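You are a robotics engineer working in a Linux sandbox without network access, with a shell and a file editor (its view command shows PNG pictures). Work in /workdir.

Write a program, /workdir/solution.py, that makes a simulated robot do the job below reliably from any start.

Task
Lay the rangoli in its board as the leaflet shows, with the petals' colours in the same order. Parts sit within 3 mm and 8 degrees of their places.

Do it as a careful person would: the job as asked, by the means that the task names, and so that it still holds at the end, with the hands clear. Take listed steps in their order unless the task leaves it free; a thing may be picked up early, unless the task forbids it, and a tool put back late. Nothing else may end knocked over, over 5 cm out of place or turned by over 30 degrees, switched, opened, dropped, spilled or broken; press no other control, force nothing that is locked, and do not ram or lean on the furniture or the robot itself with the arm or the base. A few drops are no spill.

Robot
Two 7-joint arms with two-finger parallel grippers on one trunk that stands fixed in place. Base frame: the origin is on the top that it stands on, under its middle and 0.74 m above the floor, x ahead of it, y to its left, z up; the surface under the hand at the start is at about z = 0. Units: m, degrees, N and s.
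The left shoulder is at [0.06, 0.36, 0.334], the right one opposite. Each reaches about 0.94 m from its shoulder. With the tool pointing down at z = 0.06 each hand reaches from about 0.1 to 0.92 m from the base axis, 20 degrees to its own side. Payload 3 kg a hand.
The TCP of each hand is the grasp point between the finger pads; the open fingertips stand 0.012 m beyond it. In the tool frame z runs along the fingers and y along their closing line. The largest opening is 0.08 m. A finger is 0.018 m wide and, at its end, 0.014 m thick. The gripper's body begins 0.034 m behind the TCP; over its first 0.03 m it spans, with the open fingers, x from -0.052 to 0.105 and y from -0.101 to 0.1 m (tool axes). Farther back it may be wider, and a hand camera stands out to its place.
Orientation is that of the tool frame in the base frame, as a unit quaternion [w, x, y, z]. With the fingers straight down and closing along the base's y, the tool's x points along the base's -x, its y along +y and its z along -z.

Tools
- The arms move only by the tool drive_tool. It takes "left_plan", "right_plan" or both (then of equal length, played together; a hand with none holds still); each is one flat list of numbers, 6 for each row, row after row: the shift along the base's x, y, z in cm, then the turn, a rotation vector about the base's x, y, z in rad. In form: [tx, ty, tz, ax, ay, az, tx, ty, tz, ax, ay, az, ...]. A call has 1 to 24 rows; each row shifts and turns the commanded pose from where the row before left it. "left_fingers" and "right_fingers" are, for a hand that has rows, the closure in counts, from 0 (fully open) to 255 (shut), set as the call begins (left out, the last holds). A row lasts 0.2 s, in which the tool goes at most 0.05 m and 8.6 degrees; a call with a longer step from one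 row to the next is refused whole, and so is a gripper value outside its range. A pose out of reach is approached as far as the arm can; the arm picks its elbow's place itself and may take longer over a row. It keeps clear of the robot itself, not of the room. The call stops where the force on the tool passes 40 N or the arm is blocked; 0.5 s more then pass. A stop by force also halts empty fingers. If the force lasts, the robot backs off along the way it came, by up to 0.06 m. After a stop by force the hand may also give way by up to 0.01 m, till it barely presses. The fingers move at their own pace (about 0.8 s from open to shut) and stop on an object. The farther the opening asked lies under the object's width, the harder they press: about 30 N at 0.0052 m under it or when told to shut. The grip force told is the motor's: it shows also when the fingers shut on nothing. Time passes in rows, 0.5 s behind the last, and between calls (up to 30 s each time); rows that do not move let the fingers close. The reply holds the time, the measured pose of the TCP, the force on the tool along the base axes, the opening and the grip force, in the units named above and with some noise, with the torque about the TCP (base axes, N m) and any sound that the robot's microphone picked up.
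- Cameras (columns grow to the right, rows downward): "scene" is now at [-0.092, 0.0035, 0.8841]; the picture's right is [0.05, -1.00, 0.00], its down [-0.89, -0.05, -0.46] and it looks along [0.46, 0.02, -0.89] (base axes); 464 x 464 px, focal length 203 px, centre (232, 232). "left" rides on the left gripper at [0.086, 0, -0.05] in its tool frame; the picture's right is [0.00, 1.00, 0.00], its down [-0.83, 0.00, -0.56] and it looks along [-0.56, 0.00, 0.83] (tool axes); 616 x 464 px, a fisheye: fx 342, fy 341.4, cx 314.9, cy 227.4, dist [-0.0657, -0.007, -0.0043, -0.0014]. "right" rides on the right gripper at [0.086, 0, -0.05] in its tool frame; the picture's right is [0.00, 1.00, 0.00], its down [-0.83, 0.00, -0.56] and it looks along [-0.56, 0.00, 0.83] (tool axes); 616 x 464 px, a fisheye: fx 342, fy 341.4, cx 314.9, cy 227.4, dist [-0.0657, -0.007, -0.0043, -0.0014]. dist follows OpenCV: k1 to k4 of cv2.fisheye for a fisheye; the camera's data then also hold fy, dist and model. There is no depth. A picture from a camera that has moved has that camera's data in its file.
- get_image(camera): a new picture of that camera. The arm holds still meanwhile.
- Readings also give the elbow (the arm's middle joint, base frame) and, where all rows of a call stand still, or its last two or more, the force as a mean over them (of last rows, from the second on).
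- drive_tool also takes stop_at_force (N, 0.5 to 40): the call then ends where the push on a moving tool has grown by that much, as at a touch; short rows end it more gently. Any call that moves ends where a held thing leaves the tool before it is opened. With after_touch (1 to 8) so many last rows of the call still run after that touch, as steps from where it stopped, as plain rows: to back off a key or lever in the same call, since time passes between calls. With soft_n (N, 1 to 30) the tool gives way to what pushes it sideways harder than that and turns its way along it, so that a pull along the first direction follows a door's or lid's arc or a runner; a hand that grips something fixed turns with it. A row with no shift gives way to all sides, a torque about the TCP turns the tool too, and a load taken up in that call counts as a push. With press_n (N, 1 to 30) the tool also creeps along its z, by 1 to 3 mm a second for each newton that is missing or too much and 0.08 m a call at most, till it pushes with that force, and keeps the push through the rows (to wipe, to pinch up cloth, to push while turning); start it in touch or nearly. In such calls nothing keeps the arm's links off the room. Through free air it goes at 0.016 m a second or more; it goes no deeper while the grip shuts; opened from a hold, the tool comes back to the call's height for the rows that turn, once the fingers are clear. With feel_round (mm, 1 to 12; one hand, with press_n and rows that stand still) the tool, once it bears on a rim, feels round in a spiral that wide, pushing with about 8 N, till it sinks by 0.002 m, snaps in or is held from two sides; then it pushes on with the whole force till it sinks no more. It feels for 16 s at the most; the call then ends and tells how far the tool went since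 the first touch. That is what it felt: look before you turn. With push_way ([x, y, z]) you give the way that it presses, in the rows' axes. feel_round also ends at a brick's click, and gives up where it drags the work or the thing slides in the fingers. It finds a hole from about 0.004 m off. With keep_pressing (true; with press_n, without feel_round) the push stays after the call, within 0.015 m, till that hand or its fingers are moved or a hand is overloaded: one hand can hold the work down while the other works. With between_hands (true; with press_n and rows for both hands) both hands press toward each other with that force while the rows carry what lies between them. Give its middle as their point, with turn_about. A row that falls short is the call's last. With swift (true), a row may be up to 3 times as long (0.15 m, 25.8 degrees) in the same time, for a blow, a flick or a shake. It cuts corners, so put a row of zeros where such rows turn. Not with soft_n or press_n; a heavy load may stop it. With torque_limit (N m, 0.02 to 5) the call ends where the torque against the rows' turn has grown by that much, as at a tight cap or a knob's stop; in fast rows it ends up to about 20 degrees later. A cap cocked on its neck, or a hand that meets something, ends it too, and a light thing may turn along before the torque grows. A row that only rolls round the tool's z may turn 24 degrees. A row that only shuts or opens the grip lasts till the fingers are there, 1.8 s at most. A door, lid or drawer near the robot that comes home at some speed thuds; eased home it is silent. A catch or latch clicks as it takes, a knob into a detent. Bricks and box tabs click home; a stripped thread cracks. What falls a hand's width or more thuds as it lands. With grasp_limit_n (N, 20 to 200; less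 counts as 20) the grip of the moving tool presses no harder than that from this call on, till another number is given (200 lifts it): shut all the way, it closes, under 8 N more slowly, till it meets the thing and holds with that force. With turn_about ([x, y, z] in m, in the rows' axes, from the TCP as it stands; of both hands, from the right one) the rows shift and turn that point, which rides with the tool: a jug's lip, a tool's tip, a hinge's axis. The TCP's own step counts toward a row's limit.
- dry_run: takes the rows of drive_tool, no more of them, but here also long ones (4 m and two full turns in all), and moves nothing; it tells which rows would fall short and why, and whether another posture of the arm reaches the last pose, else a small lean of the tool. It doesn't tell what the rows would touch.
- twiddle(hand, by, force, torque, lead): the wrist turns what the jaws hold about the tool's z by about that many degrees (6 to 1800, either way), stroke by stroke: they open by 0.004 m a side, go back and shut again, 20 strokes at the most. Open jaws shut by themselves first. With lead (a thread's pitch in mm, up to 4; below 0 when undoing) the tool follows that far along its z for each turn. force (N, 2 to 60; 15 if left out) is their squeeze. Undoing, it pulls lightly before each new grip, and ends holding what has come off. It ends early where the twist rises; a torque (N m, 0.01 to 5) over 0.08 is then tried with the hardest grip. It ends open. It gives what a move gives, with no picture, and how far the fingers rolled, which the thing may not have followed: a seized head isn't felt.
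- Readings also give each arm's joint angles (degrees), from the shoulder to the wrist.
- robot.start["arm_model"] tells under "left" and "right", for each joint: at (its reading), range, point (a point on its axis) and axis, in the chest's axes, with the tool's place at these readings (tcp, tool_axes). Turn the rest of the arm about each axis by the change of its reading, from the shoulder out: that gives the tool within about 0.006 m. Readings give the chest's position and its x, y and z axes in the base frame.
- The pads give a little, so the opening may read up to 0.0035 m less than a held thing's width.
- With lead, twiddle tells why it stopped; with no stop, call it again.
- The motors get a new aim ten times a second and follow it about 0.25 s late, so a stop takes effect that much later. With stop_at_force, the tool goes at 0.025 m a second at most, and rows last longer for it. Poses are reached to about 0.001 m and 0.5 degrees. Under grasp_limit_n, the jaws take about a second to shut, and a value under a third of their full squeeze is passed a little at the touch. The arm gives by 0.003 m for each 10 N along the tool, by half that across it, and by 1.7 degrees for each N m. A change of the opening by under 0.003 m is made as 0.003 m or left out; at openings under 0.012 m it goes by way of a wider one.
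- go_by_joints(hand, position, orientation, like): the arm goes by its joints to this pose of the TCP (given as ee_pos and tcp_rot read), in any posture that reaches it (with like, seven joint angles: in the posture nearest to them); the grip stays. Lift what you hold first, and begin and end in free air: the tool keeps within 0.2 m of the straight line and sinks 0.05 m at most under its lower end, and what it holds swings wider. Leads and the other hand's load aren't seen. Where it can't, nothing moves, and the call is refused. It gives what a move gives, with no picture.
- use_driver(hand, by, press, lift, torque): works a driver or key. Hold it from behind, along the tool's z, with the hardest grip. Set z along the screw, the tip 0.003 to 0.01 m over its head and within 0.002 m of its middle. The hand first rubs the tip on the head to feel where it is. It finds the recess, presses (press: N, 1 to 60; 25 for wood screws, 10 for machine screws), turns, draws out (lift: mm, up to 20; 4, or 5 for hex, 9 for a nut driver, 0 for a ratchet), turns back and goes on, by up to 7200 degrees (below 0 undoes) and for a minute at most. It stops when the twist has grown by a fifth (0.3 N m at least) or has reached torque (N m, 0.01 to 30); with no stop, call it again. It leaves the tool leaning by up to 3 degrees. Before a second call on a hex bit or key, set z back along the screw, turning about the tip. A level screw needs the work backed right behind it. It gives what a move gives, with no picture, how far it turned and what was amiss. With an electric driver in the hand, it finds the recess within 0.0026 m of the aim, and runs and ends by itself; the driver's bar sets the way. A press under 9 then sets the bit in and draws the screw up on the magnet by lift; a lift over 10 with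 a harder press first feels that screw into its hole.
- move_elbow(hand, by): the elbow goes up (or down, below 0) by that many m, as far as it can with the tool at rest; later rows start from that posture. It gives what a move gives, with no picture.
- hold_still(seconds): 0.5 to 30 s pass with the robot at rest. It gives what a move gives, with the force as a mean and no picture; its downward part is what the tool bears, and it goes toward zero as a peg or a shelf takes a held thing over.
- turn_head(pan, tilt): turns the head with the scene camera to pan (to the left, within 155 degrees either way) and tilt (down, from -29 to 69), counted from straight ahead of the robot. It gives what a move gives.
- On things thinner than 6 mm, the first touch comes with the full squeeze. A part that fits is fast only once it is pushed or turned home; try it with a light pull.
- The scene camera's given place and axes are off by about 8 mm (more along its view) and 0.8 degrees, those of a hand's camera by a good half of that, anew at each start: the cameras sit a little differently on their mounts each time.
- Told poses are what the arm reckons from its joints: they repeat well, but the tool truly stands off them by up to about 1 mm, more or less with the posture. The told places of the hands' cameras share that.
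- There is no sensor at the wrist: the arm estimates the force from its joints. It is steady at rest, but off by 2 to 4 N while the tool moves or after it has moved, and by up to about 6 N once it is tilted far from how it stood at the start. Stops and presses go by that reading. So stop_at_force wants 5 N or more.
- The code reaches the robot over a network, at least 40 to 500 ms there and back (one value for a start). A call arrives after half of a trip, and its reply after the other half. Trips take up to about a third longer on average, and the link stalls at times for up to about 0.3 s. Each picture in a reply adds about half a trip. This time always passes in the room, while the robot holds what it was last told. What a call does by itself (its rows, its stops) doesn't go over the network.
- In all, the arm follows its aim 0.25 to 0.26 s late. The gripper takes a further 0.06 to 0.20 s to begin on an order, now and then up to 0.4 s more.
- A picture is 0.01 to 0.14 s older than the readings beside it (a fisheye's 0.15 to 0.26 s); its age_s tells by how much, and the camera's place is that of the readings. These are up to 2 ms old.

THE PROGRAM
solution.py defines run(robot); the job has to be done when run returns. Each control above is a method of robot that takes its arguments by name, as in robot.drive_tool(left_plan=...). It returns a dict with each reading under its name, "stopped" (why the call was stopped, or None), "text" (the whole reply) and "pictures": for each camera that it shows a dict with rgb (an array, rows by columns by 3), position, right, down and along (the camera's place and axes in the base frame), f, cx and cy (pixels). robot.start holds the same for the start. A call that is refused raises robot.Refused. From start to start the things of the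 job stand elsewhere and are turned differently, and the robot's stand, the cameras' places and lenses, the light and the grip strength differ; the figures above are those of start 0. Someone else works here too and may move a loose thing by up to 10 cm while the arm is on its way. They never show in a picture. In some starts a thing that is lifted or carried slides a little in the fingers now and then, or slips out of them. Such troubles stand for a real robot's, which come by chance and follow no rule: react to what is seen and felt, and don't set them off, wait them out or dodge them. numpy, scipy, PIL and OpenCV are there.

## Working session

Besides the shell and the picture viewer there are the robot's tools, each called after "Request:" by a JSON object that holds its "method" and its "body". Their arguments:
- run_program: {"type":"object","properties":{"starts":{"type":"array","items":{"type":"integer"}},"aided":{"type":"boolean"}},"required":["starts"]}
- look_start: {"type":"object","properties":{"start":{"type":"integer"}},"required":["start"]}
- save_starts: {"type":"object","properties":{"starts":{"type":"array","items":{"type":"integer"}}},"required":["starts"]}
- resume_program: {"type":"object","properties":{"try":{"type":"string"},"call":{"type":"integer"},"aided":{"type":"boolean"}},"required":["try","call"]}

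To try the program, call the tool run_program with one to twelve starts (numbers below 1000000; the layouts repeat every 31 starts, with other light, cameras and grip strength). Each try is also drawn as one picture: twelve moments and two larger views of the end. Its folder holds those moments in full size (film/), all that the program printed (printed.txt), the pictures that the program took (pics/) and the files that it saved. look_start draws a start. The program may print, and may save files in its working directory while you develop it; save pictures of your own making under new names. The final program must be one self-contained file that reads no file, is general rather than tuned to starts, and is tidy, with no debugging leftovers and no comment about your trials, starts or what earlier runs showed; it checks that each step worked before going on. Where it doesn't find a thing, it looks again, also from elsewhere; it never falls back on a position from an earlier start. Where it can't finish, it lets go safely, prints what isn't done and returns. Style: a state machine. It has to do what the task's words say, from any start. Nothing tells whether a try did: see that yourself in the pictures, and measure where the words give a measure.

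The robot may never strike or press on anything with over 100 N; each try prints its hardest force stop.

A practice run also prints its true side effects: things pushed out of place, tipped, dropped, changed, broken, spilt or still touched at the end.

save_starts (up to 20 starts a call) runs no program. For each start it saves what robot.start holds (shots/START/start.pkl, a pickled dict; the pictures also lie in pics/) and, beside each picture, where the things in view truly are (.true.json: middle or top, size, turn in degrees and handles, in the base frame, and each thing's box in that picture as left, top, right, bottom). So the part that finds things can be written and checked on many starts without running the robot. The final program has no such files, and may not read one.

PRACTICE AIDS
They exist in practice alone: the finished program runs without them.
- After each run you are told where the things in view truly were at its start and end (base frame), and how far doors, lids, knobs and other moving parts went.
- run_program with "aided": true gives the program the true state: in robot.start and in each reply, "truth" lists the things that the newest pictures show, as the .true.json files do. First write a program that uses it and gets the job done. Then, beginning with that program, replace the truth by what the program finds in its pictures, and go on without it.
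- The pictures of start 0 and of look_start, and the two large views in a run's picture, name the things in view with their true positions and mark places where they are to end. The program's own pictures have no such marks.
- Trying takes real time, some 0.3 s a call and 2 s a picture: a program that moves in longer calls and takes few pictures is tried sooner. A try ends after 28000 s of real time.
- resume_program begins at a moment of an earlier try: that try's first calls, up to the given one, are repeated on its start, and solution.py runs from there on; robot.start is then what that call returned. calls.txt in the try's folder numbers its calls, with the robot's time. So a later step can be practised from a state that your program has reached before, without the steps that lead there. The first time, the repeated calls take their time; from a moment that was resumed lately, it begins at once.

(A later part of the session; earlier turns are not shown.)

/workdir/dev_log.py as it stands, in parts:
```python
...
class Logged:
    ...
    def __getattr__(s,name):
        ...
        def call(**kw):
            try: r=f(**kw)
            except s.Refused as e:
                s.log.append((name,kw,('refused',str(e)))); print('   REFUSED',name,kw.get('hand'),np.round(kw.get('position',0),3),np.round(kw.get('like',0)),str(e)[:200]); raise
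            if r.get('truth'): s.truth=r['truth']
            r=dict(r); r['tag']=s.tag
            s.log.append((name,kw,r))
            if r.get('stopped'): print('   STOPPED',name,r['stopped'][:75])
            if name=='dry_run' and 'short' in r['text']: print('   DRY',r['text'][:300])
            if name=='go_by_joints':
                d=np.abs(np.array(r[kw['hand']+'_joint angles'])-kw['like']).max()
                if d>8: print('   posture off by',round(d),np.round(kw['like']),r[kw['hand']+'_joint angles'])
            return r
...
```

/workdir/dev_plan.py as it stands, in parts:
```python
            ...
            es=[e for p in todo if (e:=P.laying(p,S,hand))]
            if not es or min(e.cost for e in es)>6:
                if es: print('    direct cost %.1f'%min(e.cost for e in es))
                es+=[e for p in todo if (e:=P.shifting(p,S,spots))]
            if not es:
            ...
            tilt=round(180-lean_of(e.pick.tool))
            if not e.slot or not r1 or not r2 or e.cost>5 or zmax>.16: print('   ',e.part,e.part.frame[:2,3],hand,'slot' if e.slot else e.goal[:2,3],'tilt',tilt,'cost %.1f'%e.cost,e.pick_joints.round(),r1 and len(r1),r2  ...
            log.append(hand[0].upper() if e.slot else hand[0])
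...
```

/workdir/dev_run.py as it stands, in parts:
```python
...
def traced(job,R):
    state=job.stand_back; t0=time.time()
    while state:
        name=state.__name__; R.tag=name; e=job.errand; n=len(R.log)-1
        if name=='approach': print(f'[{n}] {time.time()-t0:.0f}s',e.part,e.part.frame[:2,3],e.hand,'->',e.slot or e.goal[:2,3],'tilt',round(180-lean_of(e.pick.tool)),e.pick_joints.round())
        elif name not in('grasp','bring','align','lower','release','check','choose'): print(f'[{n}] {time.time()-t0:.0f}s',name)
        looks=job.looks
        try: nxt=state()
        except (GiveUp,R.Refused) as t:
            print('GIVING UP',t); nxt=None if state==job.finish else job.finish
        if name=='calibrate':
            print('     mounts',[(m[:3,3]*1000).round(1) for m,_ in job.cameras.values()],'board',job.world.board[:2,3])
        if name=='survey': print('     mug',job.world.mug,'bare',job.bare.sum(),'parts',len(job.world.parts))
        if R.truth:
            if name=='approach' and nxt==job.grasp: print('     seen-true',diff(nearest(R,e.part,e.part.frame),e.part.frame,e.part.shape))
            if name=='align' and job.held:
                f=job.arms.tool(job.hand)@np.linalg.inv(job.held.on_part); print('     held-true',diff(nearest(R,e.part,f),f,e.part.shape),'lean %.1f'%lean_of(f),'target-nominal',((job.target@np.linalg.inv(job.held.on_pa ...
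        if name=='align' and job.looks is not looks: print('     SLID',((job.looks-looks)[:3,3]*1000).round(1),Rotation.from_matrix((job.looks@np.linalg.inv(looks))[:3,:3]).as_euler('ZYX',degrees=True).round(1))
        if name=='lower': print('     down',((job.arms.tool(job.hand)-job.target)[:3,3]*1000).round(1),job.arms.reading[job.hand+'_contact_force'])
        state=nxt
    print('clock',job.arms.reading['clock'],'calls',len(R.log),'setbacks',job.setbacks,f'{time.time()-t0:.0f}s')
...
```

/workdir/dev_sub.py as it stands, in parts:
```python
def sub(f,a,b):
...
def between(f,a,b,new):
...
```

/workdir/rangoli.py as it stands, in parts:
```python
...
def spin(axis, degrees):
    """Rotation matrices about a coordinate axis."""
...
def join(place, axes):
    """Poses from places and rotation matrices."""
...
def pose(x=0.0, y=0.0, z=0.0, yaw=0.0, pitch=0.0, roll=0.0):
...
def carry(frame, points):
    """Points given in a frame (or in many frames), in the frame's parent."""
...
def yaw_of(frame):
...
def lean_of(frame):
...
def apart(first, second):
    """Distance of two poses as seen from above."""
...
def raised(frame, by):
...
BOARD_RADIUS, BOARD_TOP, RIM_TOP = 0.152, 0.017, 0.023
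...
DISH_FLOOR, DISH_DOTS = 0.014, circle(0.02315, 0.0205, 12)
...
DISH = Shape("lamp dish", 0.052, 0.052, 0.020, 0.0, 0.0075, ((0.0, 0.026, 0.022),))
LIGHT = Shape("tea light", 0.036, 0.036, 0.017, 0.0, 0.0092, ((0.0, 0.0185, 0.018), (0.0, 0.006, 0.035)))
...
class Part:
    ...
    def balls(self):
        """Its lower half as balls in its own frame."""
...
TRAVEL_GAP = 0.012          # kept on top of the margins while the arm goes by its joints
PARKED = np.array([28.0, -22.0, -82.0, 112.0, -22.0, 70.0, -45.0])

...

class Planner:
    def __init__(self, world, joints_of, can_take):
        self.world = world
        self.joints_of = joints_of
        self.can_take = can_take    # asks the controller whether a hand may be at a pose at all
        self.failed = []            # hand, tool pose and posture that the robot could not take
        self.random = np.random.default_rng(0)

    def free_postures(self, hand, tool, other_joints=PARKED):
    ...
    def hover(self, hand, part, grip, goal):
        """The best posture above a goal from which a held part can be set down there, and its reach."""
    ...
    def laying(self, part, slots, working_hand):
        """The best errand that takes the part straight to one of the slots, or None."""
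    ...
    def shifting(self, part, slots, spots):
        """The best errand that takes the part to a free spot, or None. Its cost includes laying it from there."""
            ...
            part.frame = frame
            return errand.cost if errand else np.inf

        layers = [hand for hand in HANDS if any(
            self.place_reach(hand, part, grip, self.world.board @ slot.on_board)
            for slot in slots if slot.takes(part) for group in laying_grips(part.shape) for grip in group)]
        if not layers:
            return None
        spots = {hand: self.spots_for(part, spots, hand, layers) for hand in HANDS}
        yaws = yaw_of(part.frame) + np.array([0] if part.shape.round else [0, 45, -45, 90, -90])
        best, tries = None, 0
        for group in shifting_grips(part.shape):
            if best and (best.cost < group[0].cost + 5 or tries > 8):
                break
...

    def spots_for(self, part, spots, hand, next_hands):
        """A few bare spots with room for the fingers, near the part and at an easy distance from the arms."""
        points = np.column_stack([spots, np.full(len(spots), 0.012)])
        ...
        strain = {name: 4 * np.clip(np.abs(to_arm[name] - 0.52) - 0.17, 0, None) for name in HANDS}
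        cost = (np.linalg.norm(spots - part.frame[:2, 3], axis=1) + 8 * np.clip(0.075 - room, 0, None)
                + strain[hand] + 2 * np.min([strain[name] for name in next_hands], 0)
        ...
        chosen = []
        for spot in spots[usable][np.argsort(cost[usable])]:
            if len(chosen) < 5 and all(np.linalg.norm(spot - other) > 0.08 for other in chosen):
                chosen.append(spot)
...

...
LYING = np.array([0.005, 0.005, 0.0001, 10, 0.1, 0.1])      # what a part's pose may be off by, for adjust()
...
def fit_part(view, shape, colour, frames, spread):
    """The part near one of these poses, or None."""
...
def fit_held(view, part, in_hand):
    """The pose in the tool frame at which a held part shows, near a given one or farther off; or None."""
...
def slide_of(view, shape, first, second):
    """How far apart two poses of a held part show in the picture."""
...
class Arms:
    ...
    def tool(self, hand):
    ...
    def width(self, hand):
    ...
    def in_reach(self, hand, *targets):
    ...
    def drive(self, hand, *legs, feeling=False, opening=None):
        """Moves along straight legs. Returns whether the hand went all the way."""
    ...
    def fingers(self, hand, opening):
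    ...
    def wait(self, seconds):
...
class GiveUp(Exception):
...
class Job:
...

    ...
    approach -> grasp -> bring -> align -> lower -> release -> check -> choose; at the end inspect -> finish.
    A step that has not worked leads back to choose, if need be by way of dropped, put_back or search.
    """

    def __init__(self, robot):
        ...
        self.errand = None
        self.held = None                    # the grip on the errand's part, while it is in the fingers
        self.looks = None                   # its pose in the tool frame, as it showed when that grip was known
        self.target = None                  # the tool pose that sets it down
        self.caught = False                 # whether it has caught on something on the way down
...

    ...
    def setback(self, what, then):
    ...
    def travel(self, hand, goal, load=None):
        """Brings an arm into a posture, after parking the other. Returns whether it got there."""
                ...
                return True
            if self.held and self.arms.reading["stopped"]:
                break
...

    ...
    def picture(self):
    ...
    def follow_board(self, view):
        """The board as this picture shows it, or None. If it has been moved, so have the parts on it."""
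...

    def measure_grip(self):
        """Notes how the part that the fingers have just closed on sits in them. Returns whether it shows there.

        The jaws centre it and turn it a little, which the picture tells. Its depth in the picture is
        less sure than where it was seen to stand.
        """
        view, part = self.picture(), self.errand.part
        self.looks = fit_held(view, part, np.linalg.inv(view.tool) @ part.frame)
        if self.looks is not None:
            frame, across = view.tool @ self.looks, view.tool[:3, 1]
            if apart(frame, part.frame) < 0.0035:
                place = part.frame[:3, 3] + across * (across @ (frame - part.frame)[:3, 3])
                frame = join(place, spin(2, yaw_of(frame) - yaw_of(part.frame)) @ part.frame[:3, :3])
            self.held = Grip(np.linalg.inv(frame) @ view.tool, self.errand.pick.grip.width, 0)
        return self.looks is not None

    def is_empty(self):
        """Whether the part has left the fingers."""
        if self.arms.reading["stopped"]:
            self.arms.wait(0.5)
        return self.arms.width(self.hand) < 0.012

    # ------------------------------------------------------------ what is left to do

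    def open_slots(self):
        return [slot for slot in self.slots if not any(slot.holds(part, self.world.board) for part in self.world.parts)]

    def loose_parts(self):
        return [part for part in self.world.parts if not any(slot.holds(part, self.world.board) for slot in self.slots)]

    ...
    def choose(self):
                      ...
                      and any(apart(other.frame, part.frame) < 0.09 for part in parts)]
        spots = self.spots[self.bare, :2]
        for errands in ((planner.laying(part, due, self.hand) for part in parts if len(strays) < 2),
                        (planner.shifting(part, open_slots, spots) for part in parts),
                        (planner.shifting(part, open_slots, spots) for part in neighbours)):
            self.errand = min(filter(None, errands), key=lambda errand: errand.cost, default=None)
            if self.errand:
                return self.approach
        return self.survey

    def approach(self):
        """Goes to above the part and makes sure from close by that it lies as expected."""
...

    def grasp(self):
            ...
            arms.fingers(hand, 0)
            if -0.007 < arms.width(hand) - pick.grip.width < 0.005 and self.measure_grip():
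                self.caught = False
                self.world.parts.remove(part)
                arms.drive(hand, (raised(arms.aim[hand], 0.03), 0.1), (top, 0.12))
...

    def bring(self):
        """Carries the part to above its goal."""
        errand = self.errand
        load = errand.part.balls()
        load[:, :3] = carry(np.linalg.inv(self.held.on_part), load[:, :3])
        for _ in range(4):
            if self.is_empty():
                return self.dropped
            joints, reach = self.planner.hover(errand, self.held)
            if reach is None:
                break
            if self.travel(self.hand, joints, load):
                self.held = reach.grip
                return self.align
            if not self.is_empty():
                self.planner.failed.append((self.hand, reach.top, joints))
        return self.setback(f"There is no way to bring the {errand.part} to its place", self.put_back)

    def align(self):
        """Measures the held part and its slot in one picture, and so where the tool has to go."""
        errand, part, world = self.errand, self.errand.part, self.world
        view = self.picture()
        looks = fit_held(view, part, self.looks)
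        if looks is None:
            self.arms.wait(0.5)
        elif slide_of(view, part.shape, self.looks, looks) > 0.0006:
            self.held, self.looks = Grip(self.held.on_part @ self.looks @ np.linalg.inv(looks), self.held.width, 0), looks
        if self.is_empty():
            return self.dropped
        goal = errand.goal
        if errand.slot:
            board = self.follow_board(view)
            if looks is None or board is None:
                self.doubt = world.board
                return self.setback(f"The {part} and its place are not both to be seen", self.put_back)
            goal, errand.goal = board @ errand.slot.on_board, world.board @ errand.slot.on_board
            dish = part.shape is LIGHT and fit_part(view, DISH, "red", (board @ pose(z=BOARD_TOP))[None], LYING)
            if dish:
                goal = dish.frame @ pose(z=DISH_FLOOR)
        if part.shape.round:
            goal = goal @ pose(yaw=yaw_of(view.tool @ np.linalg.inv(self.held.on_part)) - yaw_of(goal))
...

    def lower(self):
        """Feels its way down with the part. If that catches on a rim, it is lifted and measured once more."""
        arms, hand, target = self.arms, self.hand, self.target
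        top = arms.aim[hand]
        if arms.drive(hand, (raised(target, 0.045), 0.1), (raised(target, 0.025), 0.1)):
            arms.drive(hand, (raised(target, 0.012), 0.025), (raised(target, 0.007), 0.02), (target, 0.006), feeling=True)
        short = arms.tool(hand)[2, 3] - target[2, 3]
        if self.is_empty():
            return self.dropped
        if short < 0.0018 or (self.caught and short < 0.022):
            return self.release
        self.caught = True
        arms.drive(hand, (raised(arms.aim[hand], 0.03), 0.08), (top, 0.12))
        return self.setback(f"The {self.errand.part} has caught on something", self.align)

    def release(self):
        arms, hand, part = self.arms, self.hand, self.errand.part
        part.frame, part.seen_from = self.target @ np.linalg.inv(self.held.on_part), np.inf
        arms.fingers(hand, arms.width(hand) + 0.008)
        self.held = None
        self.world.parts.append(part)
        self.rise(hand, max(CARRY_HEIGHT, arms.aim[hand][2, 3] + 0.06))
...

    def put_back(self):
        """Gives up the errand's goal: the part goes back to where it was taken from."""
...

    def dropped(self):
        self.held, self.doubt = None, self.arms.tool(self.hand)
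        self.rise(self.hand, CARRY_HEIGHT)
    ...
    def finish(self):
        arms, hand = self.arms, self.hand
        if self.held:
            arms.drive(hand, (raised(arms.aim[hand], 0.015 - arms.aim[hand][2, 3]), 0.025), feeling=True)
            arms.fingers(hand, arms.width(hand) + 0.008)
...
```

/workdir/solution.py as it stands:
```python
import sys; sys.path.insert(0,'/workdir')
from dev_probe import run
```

```bash
kill -- -$(cat /tmp/bash_jobs.1000/56362aac2979/pid) 2>/dev/null; cd /workdir && cat > dev_t.py <<'E'
from dev_sub import *
sub('e_planner.py','or tries > 8):','or tries > 5):')
sub('e_planner.py','if len(chosen) < 5 and all(np.linalg.norm(spot - other) > 0.08','if len(chosen) < 4 and all(np.linalg.norm(spot - other) > 0.1')
sub('dev_plan.py',"""            if not es or min(e.cost for e in es)>6:
                if es: print('    direct cost %.1f'%min(e.cost for e in es))
                es+=[e for p in todo if (e:=P.shifting(p,S,spots))]""","""            if not es or min(e.cost for e in es)>7.5:
                es+=[e for p in ([min(es,key=lambda e:e.cost).part] if es else todo) if (e:=P.shifting(p,S,spots))]""")
sub('dev_plan.py',"if not e.slot or not r1 or not r2 or e.cost>5 or zmax>.16:","if not r1 or not r2 or e.cost>9 or zmax>.16:")
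# ---- job
between('i_job.py','        spots = self.spots[self.bare, :2]\n','    def approach','''        spots = self.spots[self.bare, :2]
        errand = cheapest(planner.laying(part, due, self.hand) for part in parts if len(strays) < 2)
        if errand and errand.cost > AWKWARD:
            errand = cheapest([errand, planner.shifting(errand.part, open_slots, spots)])
        self.errand = (errand or cheapest(planner.shifting(part, open_slots, spots) for part in parts)
                       or cheapest(planner.shifting(part, open_slots, spots) for part in neighbours))
        return self.approach if self.errand else self.survey

''')
sub('e_planner.py','''class Planner:''','''def cheapest(errands):
    return min(filter(None, errands), key=lambda errand: errand.cost, default=None)


class Planner:''')
sub('e_planner.py','PARKED = ','AWKWARD = 7.5               # from this cost on, it may be better to set a part aside and take it anew\nPARKED = ')
between('i_job.py','    def measure_grip','    def is_empty','''    def measure_grip(self):
        """Notes how the part that the fingers have just closed on sits in them. Returns whether it shows there.

        The jaws centre it and turn it a little, which the picture tells. Its depth in the picture is
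        less sure than where it was seen to stand.
        """
        view, part = self.picture(), self.errand.part
        self.looks = fit_held(view, part, np.linalg.inv(view.tool) @ part.frame)
        if self.looks is None:
            return False
        frame, across = view.tool @ self.looks, view.tool[:3, 1]
        if apart(frame, part.frame) < 0.0035:
            place = part.frame[:3, 3] + across * (across @ (frame - part.frame)[:3, 3])
            frame = join(place, spin(2, yaw_of(frame) - yaw_of(part.frame)) @ part.frame[:3, :3])
        self.grip = np.linalg.inv(frame) @ view.tool
        return True

    def follow_slide(self, view):
        """Notes how the held part has slid in the fingers. Returns whether it still sits well enough to be laid."""
        part = self.errand.part
        looks = fit_held(view, part, self.looks)
        if looks is None:
            return False
        if slide_of(view, part.shape, self.looks, looks) > 0.0006:
            self.grip, self.looks = self.grip @ self.looks @ np.linalg.inv(looks), looks
        off = self.errand.pick.grip.on_part @ np.linalg.inv(self.grip)
        return lean_of(off) < 7 and -0.0045 < off[2, 3] < 0.002 and np.linalg.norm(off[:2, 3]) < 0.005

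''')
sub('i_job.py','''        self.held = None                    # the grip on the errand's part, while it is in the fingers
        self.looks = None                   # its pose in the tool frame, as it showed when that grip was known
''','''        self.holding = False                # whether the errand's part is in the fingers
        self.grip = None                    # the tool in that part's frame
        self.looks = None                   # the part in the tool frame, as it showed when that grip was known
''')
sub('i_job.py','if self.held and self.arms','if self.holding and self.arms')
between('i_job.py','            if -0.007 < arms.width(hand) - pick.grip.width','                self.world.parts.remove(part)','''            pinched = part.shape.width - 0.007 < arms.width(hand) < pick.grip.width + 0.005
            if pinched and (not self.errand.slot or self.measure_grip()):
                self.holding, self.caught = True, False
''')
between('i_job.py','    def bring(','    def lower(','''    def bring(self):
        """Carries the part to above its goal."""
        errand, grip = self.errand, self.errand.pick.grip
        load = errand.part.balls()
        load[:, :3] = carry(np.linalg.inv(grip.on_part), load[:, :3])
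        for _ in range(4):
            if self.is_empty():
                return self.dropped
            joints, reach = self.planner.hover(self.hand, errand.part, grip, errand.goal)
            if reach is None:
                break
            if self.travel(self.hand, joints, load):
                self.target = reach.tool
                if not errand.slot:
                    self.grip = reach.grip.on_part
                return self.align if errand.slot else self.lower
            if not self.is_empty():
                self.planner.failed.append((self.hand, reach.top, joints))
        return self.setback(f"There is no way to bring the {errand.part} to its place", self.divert)

    def align(self):
        """Measures the held part and its slot in one picture, and so where the tool has to go."""
        errand, part, world = self.errand, self.errand.part, self.world
        view = self.picture()
        well_held, board = self.follow_slide(view), self.follow_board(view)
        if not well_held:
            self.arms.wait(0.5)
        if self.is_empty():
            return self.dropped
        if board is None:
            self.doubt = world.board
            return self.setback("The board is not to be seen", self.divert)
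        if not well_held:
            return self.setback(f"The {part} has slid in the fingers", self.divert)
        goal, errand.goal = board @ errand.slot.on_board, world.board @ errand.slot.on_board
        dish = part.shape is LIGHT and fit_part(view, DISH, "red", (board @ pose(z=BOARD_TOP))[None], LYING)
        if dish:
            goal = dish.frame @ pose(z=DISH_FLOOR)
        if part.shape.round:
            goal = goal @ pose(yaw=yaw_of(view.tool @ np.linalg.inv(self.grip)) - yaw_of(goal))
        self.target = goal @ self.grip
        if apart(self.target, view.tool) > 0.035:
            return self.setback("The place has moved", self.bring)
        return self.lower

''')
between('i_job.py','    def lower(','    def release(','''    def lower(self):
        """Feels its way down with the part. If that catches on a rim, it is lifted and measured once more."""
        arms, hand, target, errand = self.arms, self.hand, self.target, self.errand
        top = arms.aim[hand]
        if not arms.in_reach(hand, raised(target, 0.04), target):
            self.planner.failed.append((hand, target, arms.joints(hand)))
            return self.setback(f"The hand cannot get down with the {errand.part}", self.bring)
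        if arms.drive(hand, (raised(target, 0.045), 0.1), (raised(target, 0.025 if errand.slot else 0.04), 0.1)):
            arms.drive(hand, (raised(target, 0.012), 0.025), (raised(target, 0.007), 0.02), (target, 0.006), feeling=True)
        short = arms.tool(hand)[2, 3] - target[2, 3]
        if self.is_empty():
            return self.dropped
        if short < (0.0018 if errand.slot else 0.03):
            return self.release
        arms.drive(hand, (raised(arms.aim[hand], 0.03), 0.08), (top, 0.12))
        again, self.caught = self.caught or not errand.slot, True
        return self.setback(f"The {errand.part} has caught on something", self.divert if again else self.align)

''')
sub('i_job.py','''self.target @ np.linalg.inv(self.held.on_part), np.inf
        arms.fingers(hand, arms.width(hand) + 0.008)
        self.held = None
''','''self.target @ np.linalg.inv(self.grip), np.inf
        arms.fingers(hand, arms.width(hand) + 0.008)
        self.holding = False
''')
between('i_job.py','    def put_back(','    def dropped(','''    def divert(self):
        """Gives up the errand's goal for a free spot on the table, or for where the part has come from."""
        errand, part = self.errand, self.errand.part
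        spots = self.planner.spots_for(part, self.spots[self.bare, :2], self.hand, [self.hand], errand.goal[:2, 3])
        yaw = yaw_of(self.arms.aim[self.hand] @ np.linalg.inv(errand.pick.grip.on_part))
        for goal in [pose(*spot, yaw=yaw + turn) for turn in (0, 45, -45) for spot in spots] + [part.frame]:
            if apart(goal, errand.goal) > 0.01 and self.planner.hover(self.hand, part, errand.pick.grip, goal)[1]:
                errand.goal, errand.slot = goal, None
                return self.bring
        raise GiveUp(f"there is no place to put the {part} down")

''')
sub('i_job.py','self.held, self.doubt = None, self.arms.tool','self.holding, self.doubt = False, self.arms.tool')
sub('i_job.py','        if self.held:\n','        if self.holding:\n')
sub('i_job.py','            self.held = None\n','            self.holding = False\n')
sub('i_job.py','dropped, put_back or search','dropped, divert or search')
sub('e_planner.py','''def spots_for(self, part, spots, hand, next_hands):
        """A few bare spots with room for the fingers, near the part and''','''def spots_for(self, part, spots, hand, next_hands, near):
        """A few bare spots with room for the fingers, near a place and''')
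sub('e_planner.py','np.linalg.norm(spots - part.frame[:2, 3], axis=1) + 8','np.linalg.norm(spots - near, axis=1) + 8')
sub('e_planner.py','self.spots_for(part, spots, hand, layers) for','self.spots_for(part, spots, hand, layers, part.frame[:2, 3]) for')
sub('dev_run.py',"if name=='align' and job.held:","if name=='align' and job.holding:")
sub('dev_run.py',"np.linalg.inv(job.held.on_part); print","np.linalg.inv(job.grip); print")
sub('dev_run.py',"((job.target@np.linalg.inv(job.held.on_part)-e.goal)","((job.target@np.linalg.inv(job.grip)-e.goal)")
sub('dev_log.py',"if name=='dry_run' and 'short' in r['text']:","if name=='dry_run' and 'short' in r['text'] and len(kw[next(iter(kw))])>6:")
E
python3 dev_t.py && sh build.sh && grep -n "self.held" rangoli.py; python3 -m pyflakes rangoli.py 2>&1 | head
```

```text
python3.13: No module named pyflakes
```

```bash
cd /workdir && printf "import sys; sys.path.insert(0,'/workdir')\nfrom dev_run import run\n" > solution.py && export OMP_NUM_THREADS=1 && (timeout 250 python3 dev_plan.py 4 11 5 14 15 > /tmp/p1.txt 2>&1 & timeout 250 python3 dev_plan.py 17 26 27 28 29 30 > /tmp/p2.txt 2>&1; wait); cat /tmp/p1.txt /tmp/p2.txt | grep -v '^ \[\|^\[\[' | cut -c1-150
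```

```text
    white tea light [ 0.123 -0.25 ] left [0.42 0.18] tilt 30 cost 9.3 [ 68.  34.  14. 131.   1. -13. -16.] 2 3 zmax 0.10
    green small petal [ 0.135 -0.484] right [ 0.42 -0.28] tilt 15 cost 10.8 [ -55.   14.  -25.  164. -149.  -20.  -13.] 2 1 zmax 0.10
    yellow small petal [ 0.237 -0.435] right [0.42 0.18] tilt 30 cost 10.2 [ 92.  70. -78. 167.  70.  83. -58.] 1 3 zmax 0.10
4 RlLLLRRrLrRRRRLLR 25.9
    yellow small petal [ 0.098 -0.243] left [ 0.16 -0.12] tilt 24 cost 11.0 [ 43.  38.  37. 125.   3.  15. -73.] 1 2 zmax 0.10
11 RRRLLLRlLLRRRrRlL 27.0
    green small petal [ 0.191 -0.623] right slot tilt 15 cost 9.3 [-102.   16.   14.  153. -132.  -15.   47.] 1 2 zmax 0.10
5 RRRRRRRRRRLLLL 17.4
    pink large petal [0.279 0.392] right slot tilt 0 cost 2.5 [ 61.  64.  22.  60. -23.  60.  -8.] 1 6 zmax 0.20
14 RLLRLlRrRRRRLLL 19.2
    yellow small petal [ 0.207 -0.422] right [0.18 0.1 ] tilt 15 cost 11.2 [  12.   19.  -40.  158. -157.  -24.  -34.] 1 4 zmax 0.10
15 LLLLLLRrRRRRLLrR 14.1
    green small petal [ 0.14  -0.529] right slot tilt 15 cost 9.6 [ -75.   15.  -14.  158. -147.  -23.    4.] 1 1 zmax 0.10
    yellow small petal [ 0.285 -0.461] right slot tilt 15 cost 10.1 [-104.   15.   51.  163. -143.   -4.   70.] 1 3 zmax 0.13
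    green small petal [ 0.596 -0.544] right [ 0.5 -0.6] tilt 0 cost 10.0 [-18.  29.  -0. 122.   0.  29. -31.] 3 1 zmax 0.10
    yellow small petal [ 0.149 -0.263] left [0.38 0.06] tilt 30 cost 12.3 [ 46.  41.  32. 123.   0.  -2. -44.] 1 2 zmax 0.10
17 RRRRRRrRlLLLLLLrR 37.1
26 RRRRRRRRRRRLrL 14.8
27 RRRLLRRRRRRLrR 13.7
28 RRRRLLLRRRLLlLrL 40.6
29 RRRRLLRlLLLLRRL 13.1
    green small petal [ 0.218 -0.501] right [ 0.42 -0.42] tilt 30 cost 12.3 [ 48.  42. -84. 165.  66.  70. -19.] 2 1 zmax 0.10
30 RLRRRRrRrRRRRRLrL 25.9
```

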